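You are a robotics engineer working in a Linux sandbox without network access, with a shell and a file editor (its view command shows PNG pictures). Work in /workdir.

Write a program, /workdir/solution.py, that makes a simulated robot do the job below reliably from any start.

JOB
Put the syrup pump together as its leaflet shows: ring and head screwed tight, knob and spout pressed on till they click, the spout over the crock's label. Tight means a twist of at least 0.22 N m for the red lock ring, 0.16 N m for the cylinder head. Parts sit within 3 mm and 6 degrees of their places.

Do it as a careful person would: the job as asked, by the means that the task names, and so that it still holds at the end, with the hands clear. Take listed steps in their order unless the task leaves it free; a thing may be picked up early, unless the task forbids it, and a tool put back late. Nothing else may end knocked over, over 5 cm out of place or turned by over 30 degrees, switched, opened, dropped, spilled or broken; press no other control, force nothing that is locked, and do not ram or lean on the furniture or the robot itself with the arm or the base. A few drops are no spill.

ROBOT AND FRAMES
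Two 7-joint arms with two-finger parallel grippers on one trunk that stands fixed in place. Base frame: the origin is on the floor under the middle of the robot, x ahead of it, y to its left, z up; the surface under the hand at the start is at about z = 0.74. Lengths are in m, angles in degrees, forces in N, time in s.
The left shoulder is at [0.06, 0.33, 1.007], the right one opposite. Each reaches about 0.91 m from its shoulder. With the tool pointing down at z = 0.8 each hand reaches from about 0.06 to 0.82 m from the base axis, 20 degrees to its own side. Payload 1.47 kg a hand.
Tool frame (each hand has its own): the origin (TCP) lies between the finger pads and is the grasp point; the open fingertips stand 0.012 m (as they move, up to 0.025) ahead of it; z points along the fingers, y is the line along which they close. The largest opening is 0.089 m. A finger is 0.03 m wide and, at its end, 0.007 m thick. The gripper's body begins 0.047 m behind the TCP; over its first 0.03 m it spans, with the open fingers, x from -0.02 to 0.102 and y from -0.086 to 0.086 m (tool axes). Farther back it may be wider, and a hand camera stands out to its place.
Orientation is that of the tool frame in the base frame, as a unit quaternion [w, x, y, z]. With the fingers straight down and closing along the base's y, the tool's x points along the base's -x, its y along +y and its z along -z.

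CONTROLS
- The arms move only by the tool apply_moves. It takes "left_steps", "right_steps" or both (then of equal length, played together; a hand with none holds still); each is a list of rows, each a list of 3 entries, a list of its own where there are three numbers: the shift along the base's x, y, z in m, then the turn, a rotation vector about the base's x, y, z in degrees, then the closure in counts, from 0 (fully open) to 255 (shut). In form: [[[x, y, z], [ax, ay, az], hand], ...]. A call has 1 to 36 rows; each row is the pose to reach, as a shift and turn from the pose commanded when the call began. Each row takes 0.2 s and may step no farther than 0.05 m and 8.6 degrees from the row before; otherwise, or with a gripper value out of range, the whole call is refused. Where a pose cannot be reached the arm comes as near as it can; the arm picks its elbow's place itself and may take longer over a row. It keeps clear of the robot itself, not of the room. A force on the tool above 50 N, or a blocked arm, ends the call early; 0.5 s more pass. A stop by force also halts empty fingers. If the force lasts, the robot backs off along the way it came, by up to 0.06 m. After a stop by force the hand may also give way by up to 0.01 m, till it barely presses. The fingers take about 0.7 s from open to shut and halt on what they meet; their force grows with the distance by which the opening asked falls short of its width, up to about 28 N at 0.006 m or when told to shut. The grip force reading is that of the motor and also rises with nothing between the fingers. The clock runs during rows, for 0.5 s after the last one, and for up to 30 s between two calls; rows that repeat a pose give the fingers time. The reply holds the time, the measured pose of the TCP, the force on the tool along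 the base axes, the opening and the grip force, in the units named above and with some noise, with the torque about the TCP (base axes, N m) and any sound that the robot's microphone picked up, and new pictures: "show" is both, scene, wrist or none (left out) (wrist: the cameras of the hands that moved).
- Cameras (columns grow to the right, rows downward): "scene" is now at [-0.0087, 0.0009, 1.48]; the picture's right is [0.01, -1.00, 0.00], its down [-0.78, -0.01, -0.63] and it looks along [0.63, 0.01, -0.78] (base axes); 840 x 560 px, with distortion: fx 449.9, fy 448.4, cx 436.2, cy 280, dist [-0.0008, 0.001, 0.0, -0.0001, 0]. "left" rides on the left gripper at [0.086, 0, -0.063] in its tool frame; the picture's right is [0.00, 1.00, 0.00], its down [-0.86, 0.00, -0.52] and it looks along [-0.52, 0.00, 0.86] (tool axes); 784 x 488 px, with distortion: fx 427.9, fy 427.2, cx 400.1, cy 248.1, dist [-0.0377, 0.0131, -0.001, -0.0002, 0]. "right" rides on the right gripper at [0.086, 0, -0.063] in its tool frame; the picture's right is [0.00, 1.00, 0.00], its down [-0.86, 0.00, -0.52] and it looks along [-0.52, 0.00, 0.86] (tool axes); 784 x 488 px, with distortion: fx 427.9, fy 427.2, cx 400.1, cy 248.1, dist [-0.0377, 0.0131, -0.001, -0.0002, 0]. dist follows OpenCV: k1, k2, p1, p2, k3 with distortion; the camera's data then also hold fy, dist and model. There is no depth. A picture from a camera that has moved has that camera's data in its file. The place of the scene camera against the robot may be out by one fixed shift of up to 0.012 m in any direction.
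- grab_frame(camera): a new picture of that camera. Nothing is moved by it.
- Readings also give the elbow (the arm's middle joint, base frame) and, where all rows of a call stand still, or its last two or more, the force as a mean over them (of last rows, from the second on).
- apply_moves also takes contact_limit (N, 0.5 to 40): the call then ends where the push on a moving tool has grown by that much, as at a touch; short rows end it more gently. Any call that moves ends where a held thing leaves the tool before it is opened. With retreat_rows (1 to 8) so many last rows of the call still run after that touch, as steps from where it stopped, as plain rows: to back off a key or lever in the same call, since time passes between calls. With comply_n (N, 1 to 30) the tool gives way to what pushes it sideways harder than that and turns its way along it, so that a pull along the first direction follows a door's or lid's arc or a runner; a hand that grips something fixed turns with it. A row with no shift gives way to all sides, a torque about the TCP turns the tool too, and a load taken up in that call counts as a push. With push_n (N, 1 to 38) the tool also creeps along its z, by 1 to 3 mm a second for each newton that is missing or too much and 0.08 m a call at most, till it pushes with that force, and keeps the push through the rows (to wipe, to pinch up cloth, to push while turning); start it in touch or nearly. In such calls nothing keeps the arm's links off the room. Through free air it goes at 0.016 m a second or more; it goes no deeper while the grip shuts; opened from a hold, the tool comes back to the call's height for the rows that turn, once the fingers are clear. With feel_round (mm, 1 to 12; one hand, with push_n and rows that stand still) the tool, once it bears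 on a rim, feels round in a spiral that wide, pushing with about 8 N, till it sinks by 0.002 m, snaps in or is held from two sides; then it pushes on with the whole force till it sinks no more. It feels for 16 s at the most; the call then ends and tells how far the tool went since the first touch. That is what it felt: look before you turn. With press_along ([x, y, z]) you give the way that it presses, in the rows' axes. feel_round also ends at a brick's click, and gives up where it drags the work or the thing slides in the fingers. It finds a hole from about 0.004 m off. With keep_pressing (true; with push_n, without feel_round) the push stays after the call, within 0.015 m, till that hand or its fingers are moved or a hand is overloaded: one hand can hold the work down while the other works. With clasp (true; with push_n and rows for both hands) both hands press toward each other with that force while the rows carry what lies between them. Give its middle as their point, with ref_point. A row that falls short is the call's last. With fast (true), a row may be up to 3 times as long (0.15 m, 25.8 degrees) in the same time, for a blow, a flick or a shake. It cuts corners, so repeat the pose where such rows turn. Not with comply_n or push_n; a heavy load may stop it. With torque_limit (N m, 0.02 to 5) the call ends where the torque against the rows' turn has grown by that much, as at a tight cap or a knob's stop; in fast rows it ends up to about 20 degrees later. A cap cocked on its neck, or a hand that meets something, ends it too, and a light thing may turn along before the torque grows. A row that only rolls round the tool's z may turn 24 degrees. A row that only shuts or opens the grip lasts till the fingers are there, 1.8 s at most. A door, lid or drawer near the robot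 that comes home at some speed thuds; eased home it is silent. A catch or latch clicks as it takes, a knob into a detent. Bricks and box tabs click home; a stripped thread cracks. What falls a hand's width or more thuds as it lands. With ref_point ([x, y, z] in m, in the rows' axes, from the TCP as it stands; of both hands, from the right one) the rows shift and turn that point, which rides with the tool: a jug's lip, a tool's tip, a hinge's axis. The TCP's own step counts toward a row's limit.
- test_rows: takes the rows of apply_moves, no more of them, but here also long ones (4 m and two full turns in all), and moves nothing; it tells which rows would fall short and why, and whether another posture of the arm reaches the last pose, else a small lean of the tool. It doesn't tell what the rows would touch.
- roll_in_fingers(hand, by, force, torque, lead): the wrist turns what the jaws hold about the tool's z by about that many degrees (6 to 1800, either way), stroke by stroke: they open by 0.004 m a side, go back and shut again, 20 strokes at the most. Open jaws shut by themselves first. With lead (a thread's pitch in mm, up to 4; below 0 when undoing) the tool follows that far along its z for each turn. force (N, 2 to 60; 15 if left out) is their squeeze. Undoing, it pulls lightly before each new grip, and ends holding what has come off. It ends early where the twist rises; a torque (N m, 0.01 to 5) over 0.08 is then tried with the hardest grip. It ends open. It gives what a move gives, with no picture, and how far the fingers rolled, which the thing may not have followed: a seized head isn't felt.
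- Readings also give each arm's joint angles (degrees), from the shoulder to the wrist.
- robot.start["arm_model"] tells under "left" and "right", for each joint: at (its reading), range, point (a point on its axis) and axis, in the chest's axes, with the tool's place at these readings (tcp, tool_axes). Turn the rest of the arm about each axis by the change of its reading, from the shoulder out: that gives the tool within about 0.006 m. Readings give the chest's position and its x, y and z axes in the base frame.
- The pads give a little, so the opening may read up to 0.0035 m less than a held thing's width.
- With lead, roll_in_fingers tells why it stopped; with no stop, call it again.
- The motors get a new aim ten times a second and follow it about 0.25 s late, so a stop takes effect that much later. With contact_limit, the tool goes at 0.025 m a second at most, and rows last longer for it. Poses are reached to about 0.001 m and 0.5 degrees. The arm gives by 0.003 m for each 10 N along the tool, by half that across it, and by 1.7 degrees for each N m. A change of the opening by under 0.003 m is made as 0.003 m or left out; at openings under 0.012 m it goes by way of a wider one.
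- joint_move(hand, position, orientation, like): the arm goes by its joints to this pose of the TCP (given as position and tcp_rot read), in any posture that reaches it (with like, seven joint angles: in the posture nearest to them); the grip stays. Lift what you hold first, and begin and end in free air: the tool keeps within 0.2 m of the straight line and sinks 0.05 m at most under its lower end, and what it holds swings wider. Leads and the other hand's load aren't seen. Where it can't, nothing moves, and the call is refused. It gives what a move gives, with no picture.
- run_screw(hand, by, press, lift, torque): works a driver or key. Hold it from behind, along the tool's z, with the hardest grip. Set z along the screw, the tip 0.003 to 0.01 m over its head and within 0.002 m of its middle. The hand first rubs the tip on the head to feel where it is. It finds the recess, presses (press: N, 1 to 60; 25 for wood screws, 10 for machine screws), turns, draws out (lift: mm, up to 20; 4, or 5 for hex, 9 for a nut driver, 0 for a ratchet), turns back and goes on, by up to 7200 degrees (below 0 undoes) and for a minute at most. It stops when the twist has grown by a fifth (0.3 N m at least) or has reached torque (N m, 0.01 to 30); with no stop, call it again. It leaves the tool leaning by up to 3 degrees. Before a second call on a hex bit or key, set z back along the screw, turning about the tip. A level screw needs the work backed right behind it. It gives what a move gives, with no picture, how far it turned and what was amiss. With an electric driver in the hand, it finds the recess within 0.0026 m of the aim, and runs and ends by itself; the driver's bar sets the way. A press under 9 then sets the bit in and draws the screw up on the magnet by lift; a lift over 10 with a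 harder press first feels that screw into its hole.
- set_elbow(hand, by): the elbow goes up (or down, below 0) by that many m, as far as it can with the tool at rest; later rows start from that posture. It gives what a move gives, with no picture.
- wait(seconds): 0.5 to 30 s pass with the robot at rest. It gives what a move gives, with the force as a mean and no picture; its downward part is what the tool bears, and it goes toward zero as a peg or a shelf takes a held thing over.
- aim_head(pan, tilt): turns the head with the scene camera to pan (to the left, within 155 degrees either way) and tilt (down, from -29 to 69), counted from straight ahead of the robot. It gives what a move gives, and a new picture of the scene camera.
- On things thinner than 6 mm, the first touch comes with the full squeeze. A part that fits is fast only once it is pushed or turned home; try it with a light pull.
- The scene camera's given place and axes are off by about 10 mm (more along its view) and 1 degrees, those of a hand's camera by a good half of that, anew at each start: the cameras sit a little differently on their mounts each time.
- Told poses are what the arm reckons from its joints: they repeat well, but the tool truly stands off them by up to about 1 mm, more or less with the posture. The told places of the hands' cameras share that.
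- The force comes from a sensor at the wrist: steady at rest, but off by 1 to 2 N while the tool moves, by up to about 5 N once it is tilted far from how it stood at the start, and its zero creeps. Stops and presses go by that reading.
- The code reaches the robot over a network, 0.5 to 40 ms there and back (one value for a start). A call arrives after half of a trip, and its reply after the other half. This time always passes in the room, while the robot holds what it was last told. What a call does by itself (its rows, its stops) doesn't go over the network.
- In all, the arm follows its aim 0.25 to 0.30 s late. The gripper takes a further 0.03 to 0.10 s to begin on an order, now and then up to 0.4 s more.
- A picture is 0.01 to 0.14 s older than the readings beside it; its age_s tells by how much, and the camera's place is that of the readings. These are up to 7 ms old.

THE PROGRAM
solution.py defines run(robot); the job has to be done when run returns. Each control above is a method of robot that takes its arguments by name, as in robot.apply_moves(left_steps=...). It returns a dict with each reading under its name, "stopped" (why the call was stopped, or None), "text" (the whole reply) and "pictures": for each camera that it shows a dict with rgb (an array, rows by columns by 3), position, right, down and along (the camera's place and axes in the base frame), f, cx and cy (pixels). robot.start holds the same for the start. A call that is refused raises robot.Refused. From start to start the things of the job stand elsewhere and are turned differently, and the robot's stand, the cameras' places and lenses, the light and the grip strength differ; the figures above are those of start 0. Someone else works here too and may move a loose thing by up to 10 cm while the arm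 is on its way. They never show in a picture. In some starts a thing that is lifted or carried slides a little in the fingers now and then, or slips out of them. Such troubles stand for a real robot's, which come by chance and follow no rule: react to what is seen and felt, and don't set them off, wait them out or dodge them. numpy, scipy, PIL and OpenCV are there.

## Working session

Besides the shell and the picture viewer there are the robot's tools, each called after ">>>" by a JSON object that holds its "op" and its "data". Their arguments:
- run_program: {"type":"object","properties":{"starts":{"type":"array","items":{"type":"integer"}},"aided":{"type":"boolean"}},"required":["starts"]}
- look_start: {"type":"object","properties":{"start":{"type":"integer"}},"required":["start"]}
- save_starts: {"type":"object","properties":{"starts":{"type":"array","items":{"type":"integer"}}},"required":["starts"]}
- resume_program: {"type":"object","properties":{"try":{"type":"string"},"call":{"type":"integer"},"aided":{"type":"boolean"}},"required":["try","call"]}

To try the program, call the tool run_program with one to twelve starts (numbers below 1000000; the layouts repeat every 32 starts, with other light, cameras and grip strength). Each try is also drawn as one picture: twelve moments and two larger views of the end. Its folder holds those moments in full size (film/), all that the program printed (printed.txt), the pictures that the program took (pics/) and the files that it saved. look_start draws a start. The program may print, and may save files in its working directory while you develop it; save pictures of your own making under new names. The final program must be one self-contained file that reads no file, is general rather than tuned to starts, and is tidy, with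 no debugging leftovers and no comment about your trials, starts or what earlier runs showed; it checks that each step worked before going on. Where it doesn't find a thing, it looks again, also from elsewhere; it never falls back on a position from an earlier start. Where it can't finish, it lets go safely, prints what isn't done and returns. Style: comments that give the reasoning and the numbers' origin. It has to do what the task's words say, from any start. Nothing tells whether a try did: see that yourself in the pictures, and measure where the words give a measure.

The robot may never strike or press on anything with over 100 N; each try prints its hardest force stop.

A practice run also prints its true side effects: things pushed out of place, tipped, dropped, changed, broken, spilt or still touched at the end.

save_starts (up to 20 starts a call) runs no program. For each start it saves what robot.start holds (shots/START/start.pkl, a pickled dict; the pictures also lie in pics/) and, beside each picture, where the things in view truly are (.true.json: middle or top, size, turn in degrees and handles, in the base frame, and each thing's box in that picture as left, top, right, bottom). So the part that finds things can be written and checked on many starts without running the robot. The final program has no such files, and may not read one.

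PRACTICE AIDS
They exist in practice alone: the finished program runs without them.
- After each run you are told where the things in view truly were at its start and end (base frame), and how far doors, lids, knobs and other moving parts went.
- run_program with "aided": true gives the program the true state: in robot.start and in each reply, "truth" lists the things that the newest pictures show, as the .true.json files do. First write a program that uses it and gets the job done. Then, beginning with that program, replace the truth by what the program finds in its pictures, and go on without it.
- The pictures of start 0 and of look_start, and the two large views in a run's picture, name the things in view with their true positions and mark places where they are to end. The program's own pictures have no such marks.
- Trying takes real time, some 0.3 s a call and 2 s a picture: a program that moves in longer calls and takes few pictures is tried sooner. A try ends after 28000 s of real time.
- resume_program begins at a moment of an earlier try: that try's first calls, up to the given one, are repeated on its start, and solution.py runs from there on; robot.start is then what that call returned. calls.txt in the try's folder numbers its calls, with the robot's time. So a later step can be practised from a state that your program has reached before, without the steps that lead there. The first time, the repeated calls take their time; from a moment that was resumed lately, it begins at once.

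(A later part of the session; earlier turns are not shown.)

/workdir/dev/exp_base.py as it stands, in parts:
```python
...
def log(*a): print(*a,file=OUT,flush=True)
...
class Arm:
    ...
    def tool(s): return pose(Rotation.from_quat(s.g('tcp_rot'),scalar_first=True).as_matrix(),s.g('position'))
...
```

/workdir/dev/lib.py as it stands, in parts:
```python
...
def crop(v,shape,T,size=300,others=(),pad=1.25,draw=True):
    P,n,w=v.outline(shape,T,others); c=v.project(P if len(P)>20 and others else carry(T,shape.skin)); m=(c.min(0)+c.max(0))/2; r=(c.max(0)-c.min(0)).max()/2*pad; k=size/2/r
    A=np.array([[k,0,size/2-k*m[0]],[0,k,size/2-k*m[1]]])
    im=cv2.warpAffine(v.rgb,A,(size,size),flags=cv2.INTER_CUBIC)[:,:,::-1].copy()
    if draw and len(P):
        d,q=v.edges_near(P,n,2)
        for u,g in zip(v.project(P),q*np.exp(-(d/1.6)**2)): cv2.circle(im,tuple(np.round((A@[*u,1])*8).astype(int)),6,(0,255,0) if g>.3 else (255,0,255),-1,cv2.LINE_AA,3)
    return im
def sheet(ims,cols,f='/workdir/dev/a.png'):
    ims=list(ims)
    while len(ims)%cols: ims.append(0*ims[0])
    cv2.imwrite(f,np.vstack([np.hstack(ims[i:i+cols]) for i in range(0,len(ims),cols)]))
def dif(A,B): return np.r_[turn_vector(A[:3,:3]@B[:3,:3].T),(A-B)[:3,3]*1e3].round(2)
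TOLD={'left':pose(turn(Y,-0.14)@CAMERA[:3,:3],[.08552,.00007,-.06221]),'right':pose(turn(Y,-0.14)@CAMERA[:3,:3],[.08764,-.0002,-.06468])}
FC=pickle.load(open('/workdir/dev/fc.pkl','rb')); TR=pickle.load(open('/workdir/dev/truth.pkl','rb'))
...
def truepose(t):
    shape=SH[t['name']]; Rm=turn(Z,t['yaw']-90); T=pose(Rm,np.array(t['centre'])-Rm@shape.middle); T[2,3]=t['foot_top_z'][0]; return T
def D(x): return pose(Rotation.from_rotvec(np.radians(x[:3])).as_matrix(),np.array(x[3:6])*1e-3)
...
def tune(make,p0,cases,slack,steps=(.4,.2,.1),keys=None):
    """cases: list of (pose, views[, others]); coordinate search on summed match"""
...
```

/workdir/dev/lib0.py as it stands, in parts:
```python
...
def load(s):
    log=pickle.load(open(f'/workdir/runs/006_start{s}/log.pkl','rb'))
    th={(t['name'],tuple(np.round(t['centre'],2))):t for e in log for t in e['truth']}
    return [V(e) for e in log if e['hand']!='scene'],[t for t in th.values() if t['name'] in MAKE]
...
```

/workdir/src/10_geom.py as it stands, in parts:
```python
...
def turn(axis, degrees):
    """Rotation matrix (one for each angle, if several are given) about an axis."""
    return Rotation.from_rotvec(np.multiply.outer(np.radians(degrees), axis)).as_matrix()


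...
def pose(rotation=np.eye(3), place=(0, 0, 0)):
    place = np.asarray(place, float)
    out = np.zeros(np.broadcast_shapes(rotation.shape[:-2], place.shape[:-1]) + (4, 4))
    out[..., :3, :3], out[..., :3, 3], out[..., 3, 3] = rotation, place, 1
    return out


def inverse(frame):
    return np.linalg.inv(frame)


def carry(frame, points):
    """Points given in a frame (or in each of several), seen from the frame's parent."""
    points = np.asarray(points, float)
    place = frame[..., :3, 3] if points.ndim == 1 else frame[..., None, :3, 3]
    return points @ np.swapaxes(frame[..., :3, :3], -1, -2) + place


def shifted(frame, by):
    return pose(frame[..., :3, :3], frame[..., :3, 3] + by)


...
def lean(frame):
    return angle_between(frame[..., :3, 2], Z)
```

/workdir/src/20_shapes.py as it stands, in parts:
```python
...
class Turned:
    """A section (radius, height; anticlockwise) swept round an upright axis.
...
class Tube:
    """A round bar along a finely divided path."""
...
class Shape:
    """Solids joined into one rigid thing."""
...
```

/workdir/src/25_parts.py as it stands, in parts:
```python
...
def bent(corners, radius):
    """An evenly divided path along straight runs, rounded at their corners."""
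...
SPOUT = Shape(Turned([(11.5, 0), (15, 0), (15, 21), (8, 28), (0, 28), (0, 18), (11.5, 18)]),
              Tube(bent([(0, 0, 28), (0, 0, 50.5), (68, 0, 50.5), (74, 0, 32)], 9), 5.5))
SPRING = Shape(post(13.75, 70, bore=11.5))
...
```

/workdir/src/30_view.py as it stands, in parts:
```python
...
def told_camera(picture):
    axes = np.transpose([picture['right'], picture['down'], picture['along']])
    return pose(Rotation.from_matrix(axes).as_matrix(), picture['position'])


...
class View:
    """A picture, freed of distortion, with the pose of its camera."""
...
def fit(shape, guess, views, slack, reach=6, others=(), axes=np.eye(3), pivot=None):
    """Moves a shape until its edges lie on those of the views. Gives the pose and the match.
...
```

>>> {"op": "resume_program", "data": {"try": "runs/018_start9", "call": 620, "aided": true}}

```text
start 9: the program ran to its end; ended at 901 s after 25 calls; force stops 0; side effects: none; picture: runs/020_start9/film.png
truly, at the start (base frame, m): syrup crock middle [0.57, 0.073, 0.79], turned -84.0 degrees; pump body middle [0.602, 0.207, 0.804], turned -89.0 degrees; crock cover middle [0.66, 0.352, 0.748], turned -92.0 degrees; large valve ball middle [0.682, -0.098, 0.757], turned -150.0 degrees; small valve ball middle [0.718, -0.122, 0.754], turned -36.0 degrees; pump spring middle [0.71, 0.099, 0.775], turned -177.0 degrees; plunger middle [0.61, -0.119, 0.795], turned -107.0 degrees; portion collar middle [0.432, -0.213, 0.746], turned -39.0 degrees; portion collar middle [0.442, -0.006, 0.746], turned -160.0 degrees; red lock ring middle [0.423, 0.191, 0.746], turned 9.0 degrees; cylinder head middle [0.411, 0.108, 0.748], turned 5.0 degrees; pump knob middle [0.505, -0.16, 0.761], turned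 38.0 degrees; pump spout middle [0.592, -0.191, 0.775], turned -92.0 degrees; crumb pan middle [0.45, -0.4, 0.749], turned -90.0 degrees; black roller middle [0.625, -0.305, 0.765], turned -90.0 degrees; drying board middle [0.617, -0.127, 0.754], turned -92.0 degrees
truly, at the end (base frame, m): syrup crock middle [0.573, 0.086, 0.79], turned -101.0 degrees; pump body middle [0.573, 0.086, 0.81], turned -101.0 degrees; crock cover middle [0.573, 0.085, 0.848], turned -101.0 degrees; small valve ball middle [0.523, 0.096, 0.859], turned -25.0 degrees; plunger middle [0.612, 0.078, 0.887], turned -106.0 degrees; portion collar middle [0.613, 0.078, 0.886], turned -39.0 degrees; portion collar middle [0.613, 0.078, 0.898], turned -161.0 degrees; red lock ring middle [0.613, 0.078, 0.849], turned -15.0 degrees; cylinder head middle [0.613, 0.078, 0.872], turned 8.0 degrees; pump knob middle [0.612, 0.078, 0.937], turned 39.0 degrees; pump spout middle [0.591, -0.191, 0.774], turned -92.0 degrees; drying board middle [0.617, -0.127, 0.754], turned -92.0 degrees; syrup pump leaflet middle [0.889, -0.035, 0.873], turned -85.0 degrees; black thumb nut middle [0.565, 0.712, 0.822], turned -90.0 degrees; black roller middle [0.625, -0.305, 0.765], turned -90.0 degrees
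```

```bash
cd /workdir && cut -c1-420 runs/020_start9/log.txt
```

```text
   STOP 623 apply_moves stopped in row 10 (right hand): the force on the tool changed by as much as was asked; the commanded pose now lies on the row's line, as far along as the tool got
623 touch t 874.2 [0.6136 0.0755 0.9773] hd 80.0 ln 0.1 F [-0.1 -1.4  2. ] T [0.18 0.   0.  ] w 0.0 20.4 | {}
[0.6148 0.0766 0.9791]
624 push 20 t 876.3 [0.6142 0.0754 0.9764] hd 80.1 ln 0.8 F [-2.5 -4.  20.3] T [0.   0.12 0.  ] w 0.0 22.2 | {}

625 push 26 t 878.5 [0.6138 0.0751 0.9756] hd 80.0 ln 1.1 F [-4.  -4.9 25.3] T [-0.06  0.18  0.01] w 0.0 22.1 | {'heard': 'snap'}
heard: snap
626 after t 879.6 [0.6138 0.0752 0.9756] hd 80.0 ln 1.1 F [-3.9 -4.9 25.2] T [-0.05  0.17  0.02] w 0.0 22.1 | {}
   true plunger [0.612, 0.079, 0.887] yaw -107.0 tilt 0 [0.84, 0.935] {}
   true portion collar [0.612, 0.079, 0.886] yaw -38.0 tilt 0 [0.88, 0.892] {}
   true portion collar [0.613, 0.079, 0.898] yaw -160.0 tilt 0 [0.892, 0.904] {}
   true cylinder head [0.612, 0.079, 0.872] yaw 8.0 tilt 0 [0.863, 0.88] {}
   true pump knob [0.612, 0.079, 0.937] yaw 38.0 tilt 0 [0.923, 0.95] {}
632 shut t 886.1 [0.6157 0.0773 0.9505] hd 79.7 ln 0.1 F [-0.2 -1.2  1.3] T [ 0.19 -0.03  0.  ] w 0.0394 27.4 | {}
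   STOP 633 apply_moves stopped in row 13 (right hand): the force on the tool changed by as much as was asked; the commanded pose now lies on the row's line, as far along as the tool got
633 pull4 t 889.5 [0.6166 0.0778 0.9694] hd 79.6 ln 0.2 F [ 0.  -1.   0.4] T [ 0.15  0.   -0.01] w 0.0394 27.2 | {}
stopped in row 13 (right hand): the force on the tool changed by as much as was asked; the commanded pose now lies on the row's line, as far along as the tool got
   true plunger [0.613, 0.08, 0.907] yaw -107.0 tilt 1 [0.859, 0.954] {}
   true pump knob [0.614, 0.08, 0.956] yaw 38.0 tilt 1 [0.942, 0.97] {}
636 pull12 t 892.5 [0.6154 0.0766 0.9766] hd 79.6 ln 0.1 F [-0.3 -0.8 -4.3] T [ 0.14 -0.03 -0.01] w 0.0394 28.1 | {'right hand out of reach, approached as far as the arm can': 'row 6 (row 6: the arm is stretched; short by 0.003 m and 0.0 degrees)'}
right hand out of reach, approached as far as the arm can: row 6 (row 6: the arm is stretched; short by 0.003 m and 0.0 degrees)
   true pump body [0.574, 0.086, 0.817] yaw -100.0 tilt 1 [0.752, 0.883] {}
   true plunger [0.612, 0.079, 0.914] yaw -107.0 tilt 1 [0.866, 0.962] {}
   true pump knob [0.612, 0.079, 0.963] yaw 38.0 tilt 1 [0.949, 0.977] {}
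639 down t 896.9 [0.6147 0.0766 0.9511] hd 80.2 ln 0.2 F [-0.1 -1.1  0.3] T [ 0.16 -0.02  0.  ] w 0.0394 28.0 | {}
   true pump body [0.573, 0.086, 0.81] yaw -101.0 tilt 0 [0.746, 0.875] {}
   true plunger [0.612, 0.078, 0.888] yaw -106.0 tilt 1 [0.84, 0.936] {}
   true pump knob [0.613, 0.078, 0.937] yaw 39.0 tilt 1 [0.923, 0.951] {}
   true syrup crock [0.573, 0.086, 0.79] yaw -101.0 tilt 0 [0.74, 0.84] {}
   true pump body [0.573, 0.086, 0.81] yaw -101.0 tilt 0 [0.746, 0.875] {}
   true crock cover [0.573, 0.085, 0.848] yaw -101.0 tilt 0 [0.84, 0.856] {}
   true small valve ball [0.523, 0.096, 0.859] yaw -25.0 tilt 46 [0.85, 0.869] {}
   true plunger [0.612, 0.078, 0.887] yaw -106.0 tilt 0 [0.84, 0.935] {}
   true portion collar [0.613, 0.078, 0.886] yaw -39.0 tilt 0 [0.88, 0.892] {}
   true portion collar [0.613, 0.078, 0.898] yaw -161.0 tilt 0 [0.892, 0.904] {}
   true red lock ring [0.613, 0.078, 0.849] yaw -15.0 tilt 0 [0.843, 0.855] {}
   true cylinder head [0.613, 0.078, 0.872] yaw 8.0 tilt 0 [0.863, 0.88] {}
   true pump knob [0.612, 0.078, 0.937] yaw 39.0 tilt 0 [0.923, 0.95] {}
   true pump spout [0.591, -0.191, 0.774] yaw -92.0 tilt 5 [0.743, 0.806] {}
```

```bash
cd /workdir
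export OMP_NUM_THREADS=1 OPENBLAS_NUM_THREADS=1
cat > dev/t.py <<'E'
from lib import *
ims=[]
for s in (12,14,18,29,30,13,20,27):
    L=pickle.load(open(f'/workdir/runs/006_start{s}/log.pkl','rb'))
    if s==12: print([(e['hand'],e['tag']) for e in L])
    k=0
    for e in L:
        if e['tag']=='pump spring':
            h=e['hand']; pic=e['pic']; tool=told_camera(pic)@inverse(TOLD[h]); v=View(pic,tool@FC[s,h],tool,.0887)
            t=[t for t in e['truth'] if t['name']=='pump spring']
            if t and k<2: ims.append(crop(v,SPRING,truepose(t[0]),250,draw=False,pad=1.3)); k+=1
sheet(ims,6)
for s in range(32):
    print(s,[(t['name'][-7:],t['centre'],t['yaw'],t['tilt']) for t in TR[s] if t['name'] in('pump spring','plunger')])
E
cd dev && python t.py
```

```text
[('scene', 'scene'), ('left', 'ring'), ('left', 'ring'), ('left', 'ring'), ('left', 'ring'), ('left', 'ring'), ('left', 'ring'), ('left', 'ring'), ('left', 'ring'), ('left', 'ring'), ('left', 'finger'), ('left', 'finger'), ('left', 'finger'), ('left', 'finger'), ('left', 'survey'), ('left', 'survey'), ('left', 'survey'), ('left', 'survey'), ('left', 'survey'), ('left', 'syrup crock'), ('left', 'syrup crock'), ('left', 'pump body'), ('left', 'pump body'), ('left', 'crock cover'), ('left', 'crock cover'), ('left', 'large valve ball'), ('left', 'pump spring'), ('left', 'pump spring'), ('left', 'red lock ring'), ('left', 'red lock ring'), ('left', 'cylinder head'), ('left', 'cylinder head'), ('left', 'pump knob'), ('left', 'pump knob'), ('right', 'ring'), ('right', 'ring'), ('right', 'ring'), ('right', 'ring'), ('right', 'ring'), ('right', 'ring'), ('right', 'ring'), ('right', 'ring'), ('right', 'ring'), ('right', 'finger'), ('right', 'finger'), ('right', 'finger'), ('right', 'finger'), ('right', 'survey'), ('right',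 'survey'), ('right', 'survey'), ('right', 'survey'), ('right', 'survey'), ('right', 'small valve ball'), ('right', 'plunger'), ('right', 'plunger'), ('right', 'portion collar'), ('right', 'portion collar'), ('right', 'portion collar'), ('right', 'portion collar'), ('right', 'pump spout'), ('right', 'pump spout')]
0 [(' spring', [0.693, 0.202, 0.775], -16.0, 0), ('plunger', [0.512, -0.048, 0.796], 54.0, 5)]
1 [(' spring', [0.71, -0.037, 0.775], -35.0, 0), ('plunger', [0.677, -0.167, 0.795], 88.0, 0)]
2 [(' spring', [0.488, -0.287, 0.783], 176.0, 0), ('plunger', [0.439, -0.316, 0.795], 90.0, 0)]
3 [(' spring', [0.736, -0.051, 0.775], 103.0, 0), ('plunger', [0.693, -0.107, 0.795], -13.0, 0)]
4 [(' spring', [0.443, 0.082, 0.775], 8.0, 0), ('plunger', [0.515, -0.166, 0.795], 3.0, 0)]
5 [(' spring', [0.525, -0.166, 0.783], 130.0, 0), ('plunger', [0.697, 0.02, 0.787], 95.0, 0)]
6 [(' spring', [0.78, -0.05, 0.775], 59.0, 0), ('plunger', [0.468, 0.051, 0.797], 160.0, 6)]
7 [(' spring', [0.457, -0.139, 0.783], -57.0, 0), ('plunger', [0.394, -0.075, 0.787], -170.0, 0)]
8 [(' spring', [0.764, -0.162, 0.772], -30.0, 54), ('plunger', [0.785, 0.138, 0.787], -171.0, 0)]
9 [(' spring', [0.71, 0.099, 0.775], -177.0, 0), ('plunger', [0.61, -0.119, 0.795], -107.0, 0)]
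10 [(' spring', [0.491, -0.2, 0.783], -140.0, 0), ('plunger', [0.429, -0.123, 0.787], -120.0, 0)]
11 [(' spring', [0.421, -0.264, 0.754], 167.0, 90), ('plunger', [0.69, -0.035, 0.795], -8.0, 0)]
12 [(' spring', [0.564, 0.159, 0.775], -15.0, 0), ('plunger', [0.476, -0.274, 0.774], 174.0, 61)]
13 [(' spring', [0.66, 0.025, 0.783], 138.0, 0), ('plunger', [0.549, -0.147, 0.787], 9.0, 0)]
14 [(' spring', [0.536, -0.121, 0.783], -132.0, 0), ('plunger', [0.587, -0.286, 0.78], 40.0, 51)]
15 [(' spring', [0.536, 0.108, 0.775], 33.0, 0), ('plunger', [0.516, -0.096, 0.796], 23.0, 5)]
16 [(' spring', [0.587, -0.225, 0.783], 5.0, 0), ('plunger', [0.4, -0.314, 0.795], -156.0, 0)]
17 [(' spring', [0.636, 0.121, 0.775], -61.0, 0), ('plunger', [0.671, -0.16, 0.795], -74.0, 0)]
18 [(' spring', [0.723, -0.266, 0.754], -173.0, 90), ('plunger', [0.562, -0.002, 0.79], 167.0, 24)]
19 [(' spring', [0.395, 0.074, 0.775], 108.0, 0), ('plunger', [0.55, -0.048, 0.795], -20.0, 0)]
20 [(' spring', [0.781, -0.251, 0.783], -106.0, 0), ('plunger', [0.433, -0.187, 0.75], -73.0, 97)]
21 [(' spring', [0.403, -0.176, 0.783], 75.0, 0), ('plunger', [0.348, 0.058, 0.787], 72.0, 0)]
22 [(' spring', [0.791, 0.132, 0.775], -121.0, 0), ('plunger', [0.498, -0.091, 0.787], 151.0, 0)]
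23 [(' spring', [0.303, -0.067, 0.775], -140.0, 0), ('plunger', [0.323, 0.082, 0.787], -175.0, 0)]
24 [(' spring', [0.43, 0.202, 0.775], 164.0, 0), ('plunger', [0.674, -0.136, 0.795], -159.0, 0)]
25 [(' spring', [0.74, -0.089, 0.783], 56.0, 0), ('plunger', [0.664, -0.075, 0.795], 80.0, 0)]
26 [(' spring', [0.445, -0.144, 0.775], -162.0, 0), ('plunger', [0.708, -0.216, 0.795], 32.0, 0)]
27 [(' spring', [0.64, -0.368, 0.774], -88.0, 47), ('plunger', [0.634, -0.17, 0.795], -124.0, 0)]
28 [(' spring', [0.468, -0.035, 0.775], -55.0, 0), ('plunger', [0.634, -0.119, 0.795], 168.0, 0)]
29 [(' spring', [0.69, -0.212, 0.783], 0.0, 0), ('plunger', [0.482, -0.32, 0.787], 21.0, 0)]
30 [(' spring', [0.408, -0.184, 0.754], 92.0, 90), ('plunger', [0.522, -0.19, 0.795], -35.0, 0)]
31 [(' spring', [0.572, 0.106, 0.775], -36.0, 0), ('plunger', [0.35, 0.039, 0.787], 60.0, 0)]
```

View /workdir/dev/a.png

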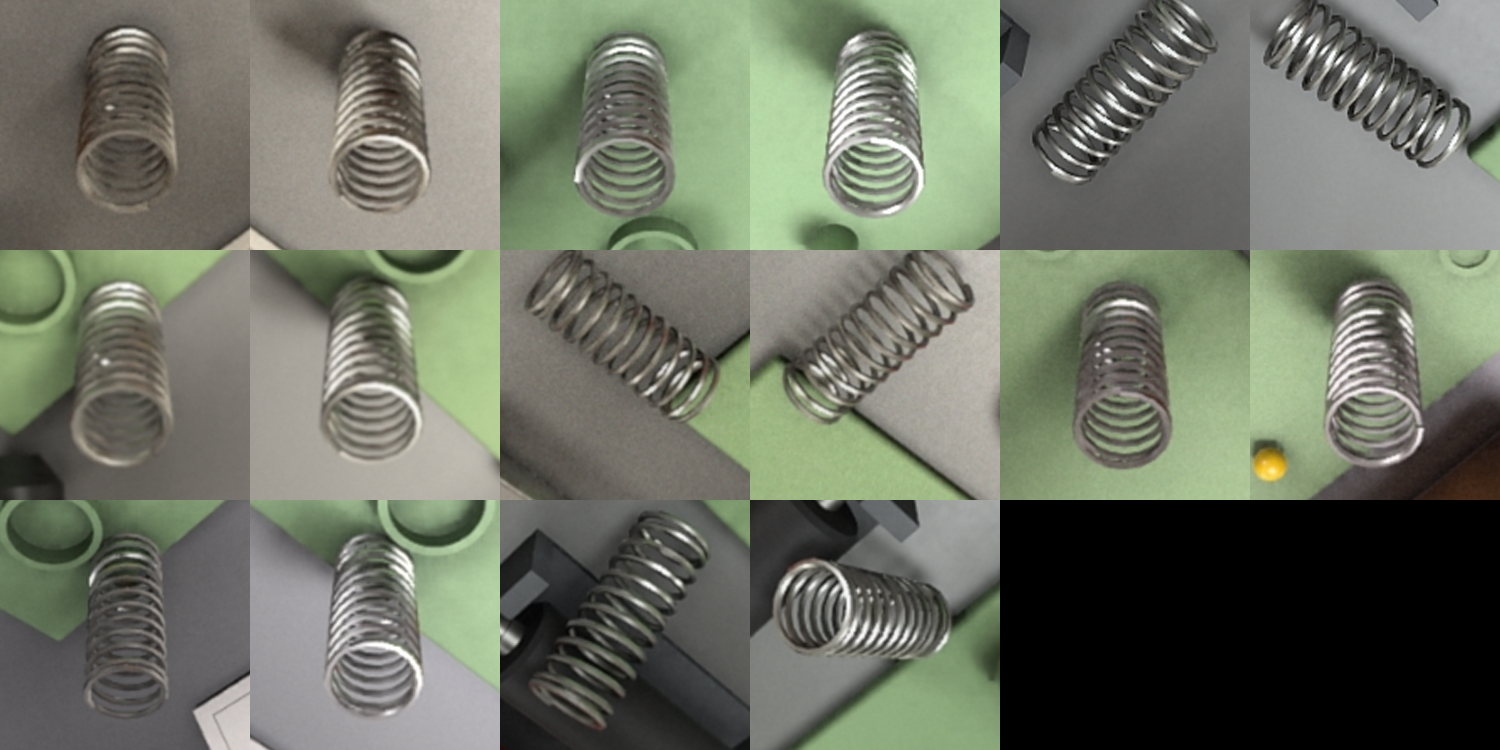

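```bash
cd /workdir/dev && export OMP_NUM_THREADS=1 OPENBLAS_NUM_THREADS=1
cat >> lib.py <<'E'
def load6(s):
    L=pickle.load(open(f'/workdir/runs/006_start{s}/log.pkl','rb'))
    for e in L:
        if e['hand']!='scene':
            h=e['hand']; pic=e['pic']; tool=told_camera(pic)@inverse(TOLD[h]); e['view']=lambda pic=pic,tool=tool,h=h: View(pic,tool@FC[s,h],tool,.0887)
    return L
S6=(12,14,18,29,30,13,20,27)
E
cat > t.py <<'E'
from lib import *
ims=[]; D={}
for s in S6:
    L=load6(s); D[s]=[(e['view'](),[t for t in e['truth'] if t['name']=='pump spring'][0]) for e in L if e['tag']=='pump spring']
    D[s]=[(v,t) for v,t in D[s]]
for s,k in((18,0),(18,1),(30,1)):
    v,t=D[s][k]; ims.append(crop(v,SPRING,truepose(t),520,draw=False,pad=1.6))
sheet(ims,3)
E
python t.py
```

```text
(no output)
```

View /workdir/dev/a.png

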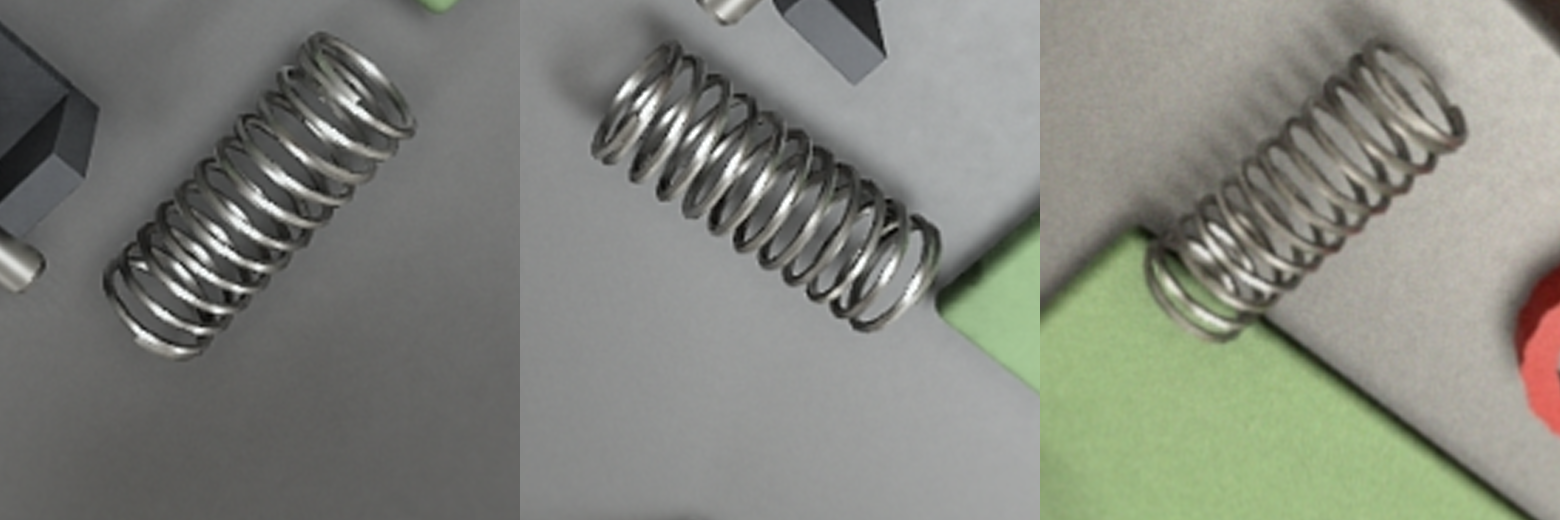

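```bash
cd /workdir/dev && export OMP_NUM_THREADS=1 OPENBLAS_NUM_THREADS=1
cat > t.py <<'E'
from lib import *
cases=[]
for s in (12,14,29,13,20):
    L=load6(s); es=[e for e in L if e['tag']=='pump spring']; t=[t for t in es[0]['truth'] if t['name']=='pump spring'][0]
    vs=[e['view']() for e in es]; F,m=fit(SPRING,truepose(t),vs,(.05,.05,.01,3,3,2),4); print(s,dif(F,truepose(t)),m); cases.append([F,vs])
for d in pickle.load(open('/workdir/runs/016_start9/data.pkl','rb')):
    if d['tag']=='pump spring':
        vs=[View(*v) for v in d['views']]; F,m=fit(SPRING,d['T0'],vs,(.05,.05,.01,3,3,2),4); print(dif(F,d['T0']),m); cases.append([F,vs])
def make(N,e,ph,R=12.5,w=1.25,hand=1,H=70):
    t=np.linspace(0,N,int(N*24)); z=w+(H-2*w)*np.clip((t-e)/(N-2*e),0,1)
    return Shape(Tube(turn(Z,hand*360*t+ph)@X*R+np.outer(z,Z),w))
res=[]
for hand in(1,-1):
  for act in np.arange(8.5,11.6,.5):
    for ph in range(0,360,60):
        sh=make(act+1.5,.75,ph,hand=hand); res.append((np.mean([fit(sh,F,vs,(.01,.01,.01,.5,.5,.5),1)[1] for F,vs in cases[-3:]]),hand,act,ph))
print(sorted(res)[::-1][:8])
pickle.dump([(F,[(v.rgb,v.camera) for v in vs]) for F,vs in cases],open('/tmp/c.pkl','wb'))
_,hand,act,ph=max(res); sh=make(act+1.5,.75,ph,hand=hand)
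F,vs=cases[-1]; F,m=fit(sh,F,vs,(.01,.01,20,.5,.5,.5),1)
sheet([crop(v,sh,F,500,draw=dr,pad=1.1) for dr in(0,1) for v in vs],3)
E
python t.py
```

```text
12 [-0.   -0.01  0.   -0.73  1.45 -1.96] 0.43383701246292783
14 [-0.   -0.    0.    0.21 -0.79 -1.38] 0.43772458833237327
29 [-0.   -0.    0.   -0.02 -1.81 -0.62] 0.3624392740576775
13 [-0.   -0.    0.   -0.03 -1.3  -1.12] 0.43769030212452964
20 [-0.   -0.    0.    0.54 -0.52  0.41] 0.37462021890550634
[-0.01  0.01  0.   -1.14 -1.34 -2.29] 0.42645755759819703
[(np.float64(0.37127453649775743), 1, np.float64(10.0), 0), (np.float64(0.36823211653995447), 1, np.float64(10.0), 240), (np.float64(0.3658811089882077), 1, np.float64(10.0), 300), (np.float64(0.36350629689159447), 1, np.float64(10.0), 180), (np.float64(0.3628890988350055), 1, np.float64(10.0), 60), (np.float64(0.3626174875561181), 1, np.float64(10.0), 120), (np.float64(0.35772906844894714), 1, np.float64(10.5), 60), (np.float64(0.35690658987165497), -1, np.float64(10.5), 0)]
```

View /workdir/dev/a.png

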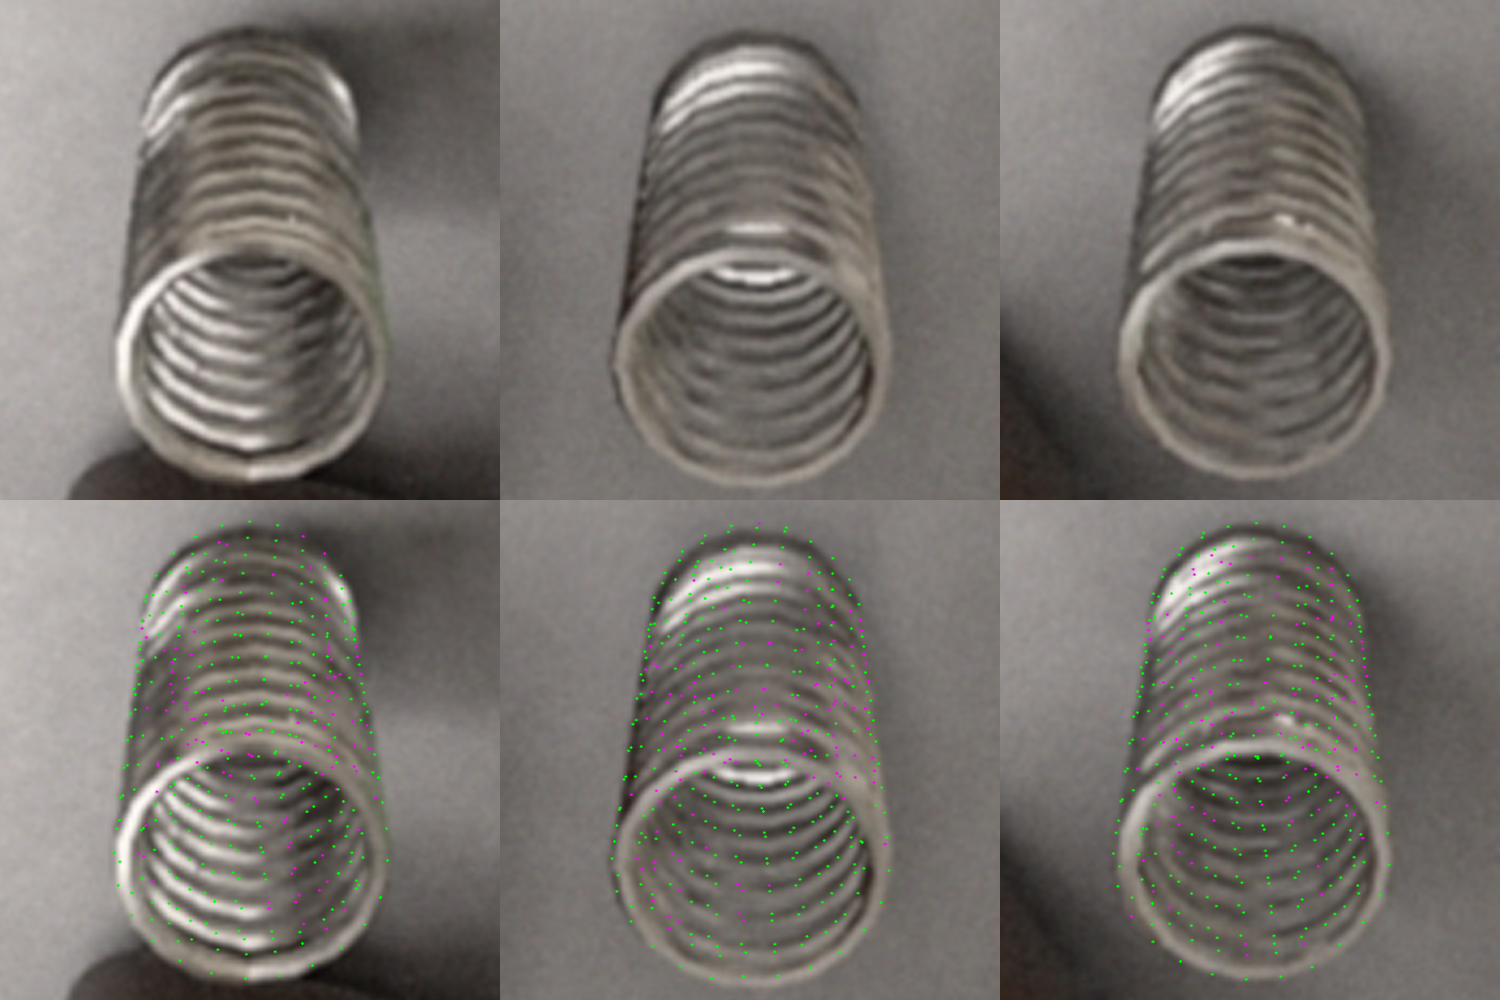

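```bash
cd /workdir/dev && export OMP_NUM_THREADS=1 OPENBLAS_NUM_THREADS=1
cat > t.py <<'E'
from lib import *
cases=[]
def lying(t,vs):
    best=(None,-1)
    for yaw in range(0,360,20):
        for sg in(1,-1):
            Rm=turn(Z,yaw)@turn(X,108*sg); T=pose(Rm,np.array(t['centre'])-Rm@SPOUT.middle)
            r=fit(SPOUT,T,vs,(4,4,10,4,4,2),8)
            if r[1]>best[1]: best=r
    return best
for s in S6:
    L=load6(s); es=[e for e in L if e['tag']=='pump spout']; t=[t for t in es[0]['truth'] if t['name']=='pump spout'][0]
    vs=[e['view']() for e in es]
    F,m=lying(t,vs) if t['tilt']>50 else fit(SPOUT,shifted(truepose(t),.003*Z),vs,(3,3,3,3,3,3),5)
    F,m=fit(SPOUT,F,vs,(5,5,5,3,3,3),3)
    print(s,t['tilt'],'lean %.1f'%lean(F),F[2,:3],(carry(F,SPOUT.middle)-t['centre'])*1e3,'low %.4f'%carry(F,SPOUT.skin)[:,2].min(),round(m,2)); cases.append([F,vs])
def make(R=15,h1=21,r2=8,h2=28,H=50.5,x1=68,x2=74,z2=32,rb=9,rt=5.5,H2=50.5):
    return Shape(Turned([(11.5,0),(R,0),(R,h1),(r2,h2),(0,h2),(0,18),(11.5,18)]),Tube(bent([(0,0,h2),(0,0,H),(x1,0,H2),(x2,0,z2)],rb),rt))
p,cases=tune(make,dict(R=15,h1=21,r2=8,h2=28,H=50.5,x1=68,x2=74,z2=32,rb=9,rt=5.5,H2=50.5),cases,(2,2,2,1,1,1),steps=(.8,.4,.2))
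sh=make(**p)
sheet([crop(c[1][-1],sh,c[0],375,pad=1.05) for c in cases],4)
E
timeout 570 python t.py
```

```text
12 108 lean 111.8 [ 0.043  0.928 -0.371] [ 2.834 -0.133 -0.441] low 0.7367 0.37
14 3 lean 2.3 [-0.036 -0.016  0.999] [ 0.241 -0.79   1.096] low 0.7487 0.42
18 3 lean 2.4 [-0.035 -0.023  0.999] [ 0.985 -1.523 -0.004] low 0.7475 0.42
29 108 lean 108.1 [-0.002  0.95  -0.311] [-0.396 -1.99  -2.328] low 0.7372 0.34
30 108 lean 109.6 [ 0.019  0.942 -0.336] [-0.256 -0.999 -1.795] low 0.7368 0.4
13 108 lean 109.4 [ 0.005  0.943 -0.333] [ 0.267 -1.947 -1.017] low 0.7380 0.39
20 108 lean 111.4 [ 0.005  0.931 -0.365] [ 0.513  0.777 -0.598] low 0.7376 0.41
27 3 lean 2.7 [-0.045 -0.016  0.999] [ 0.45  -0.676 -0.055] low 0.7477 0.39
0.8 0.404 {'R': 15, 'h1': 21.8, 'r2': 8, 'h2': 28, 'H': 49.7, 'x1': 67.2, 'x2': 74, 'z2': 31.2, 'rb': 9, 'rt': 5.5, 'H2': 50.5}
0.4 0.442 {'R': 14.6, 'h1': 21.4, 'r2': 8, 'h2': 27.6, 'H': 48.9, 'x1': 67.2, 'x2': 74, 'z2': 31.2, 'rb': 9.4, 'rt': 5.5, 'H2': 48.9}
0.2 0.462 {'R': 14.6, 'h1': 21.4, 'r2': 7.8, 'h2': 27.6, 'H': 48.7, 'x1': 67.6, 'x2': 73.8, 'z2': 31.2, 'rb': 9.4, 'rt': 5.7, 'H2': 49.1}
```

View /workdir/dev/a.png

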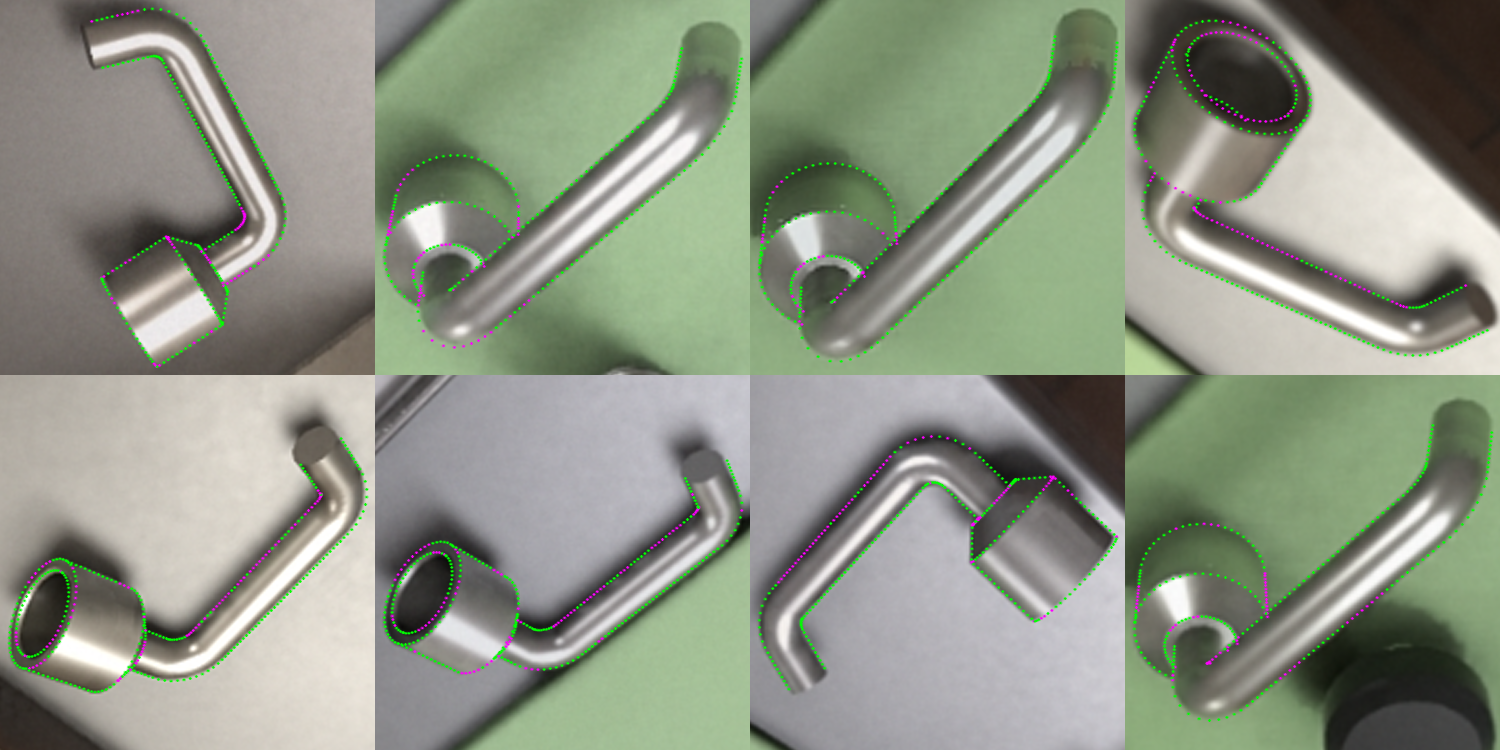

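```bash
cd /workdir/dev && export OMP_NUM_THREADS=1 OPENBLAS_NUM_THREADS=1
python - <<'E'
s=open('t.py').read()
s=s[:s.index('def make')]+'''
def make(R=14.8,h1=22,r2=8,h2=28,H=51.5,x1=68,x2=73.5,z2=30,rb=8,rt=5.9,H2=47,c=12.6):
    return Shape(Turned([(c,0),(R,0),(R,h1),(r2,h2),(0,h2),(0,18),(11.3,18),(11.3,2)]),Tube(bent([(0,0,h2),(0,0,H),(x1,0,H2),(x2,0,z2)],rb),rt))
p,cases=tune(make,dict(R=14.8,h1=22,r2=8,h2=28,H=51.5,x1=68,x2=73.5,z2=30,rb=8,rt=5.9,H2=47,c=12.6),cases,(3,3,3,2,2,2),steps=(.8,.6,.4,.2))
sh=make(**p); print(sh.low,sh.high,[round(lean(c[0]),1) for c in cases])
sheet([crop(c[1][-1],sh,c[0],375,pad=1.05) for c in cases],4)
'''
open('t.py','w').write(s.replace('    print(s,t','    0 and print(s,t'))
E
timeout 570 python t.py
```

```text
0.8 0.469 {'R': 14.8, 'h1': 21.2, 'r2': 8, 'h2': 27.2, 'H': 48.3, 'x1': 68, 'x2': 73.5, 'z2': 30, 'rb': 12.0, 'rt': 5.9, 'H2': 48.6, 'c': 12.6}
0.6 0.469 {'R': 14.8, 'h1': 21.2, 'r2': 8, 'h2': 27.2, 'H': 48.3, 'x1': 67.4, 'x2': 73.5, 'z2': 30, 'rb': 12.0, 'rt': 5.9, 'H2': 48.6, 'c': 12.0}
0.4 0.47 {'R': 14.8, 'h1': 21.2, 'r2': 8, 'h2': 27.2, 'H': 48.3, 'x1': 67.4, 'x2': 73.5, 'z2': 30, 'rb': 12.4, 'rt': 5.9, 'H2': 48.6, 'c': 12.4}
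0.2 0.48 {'R': 14.8, 'h1': 21.2, 'r2': 8, 'h2': 27.4, 'H': 48.3, 'x1': 67.4, 'x2': 73.7, 'z2': 30, 'rb': 12.4, 'rt': 5.7, 'H2': 48.6, 'c': 12.4}
[-0.015 -0.015  0.   ] [0.079 0.015 0.054] [np.float64(108.9), np.float64(2.7), np.float64(2.8), np.float64(107.4), np.float64(110.7), np.float64(107.5), np.float64(108.0), np.float64(2.5)]
```

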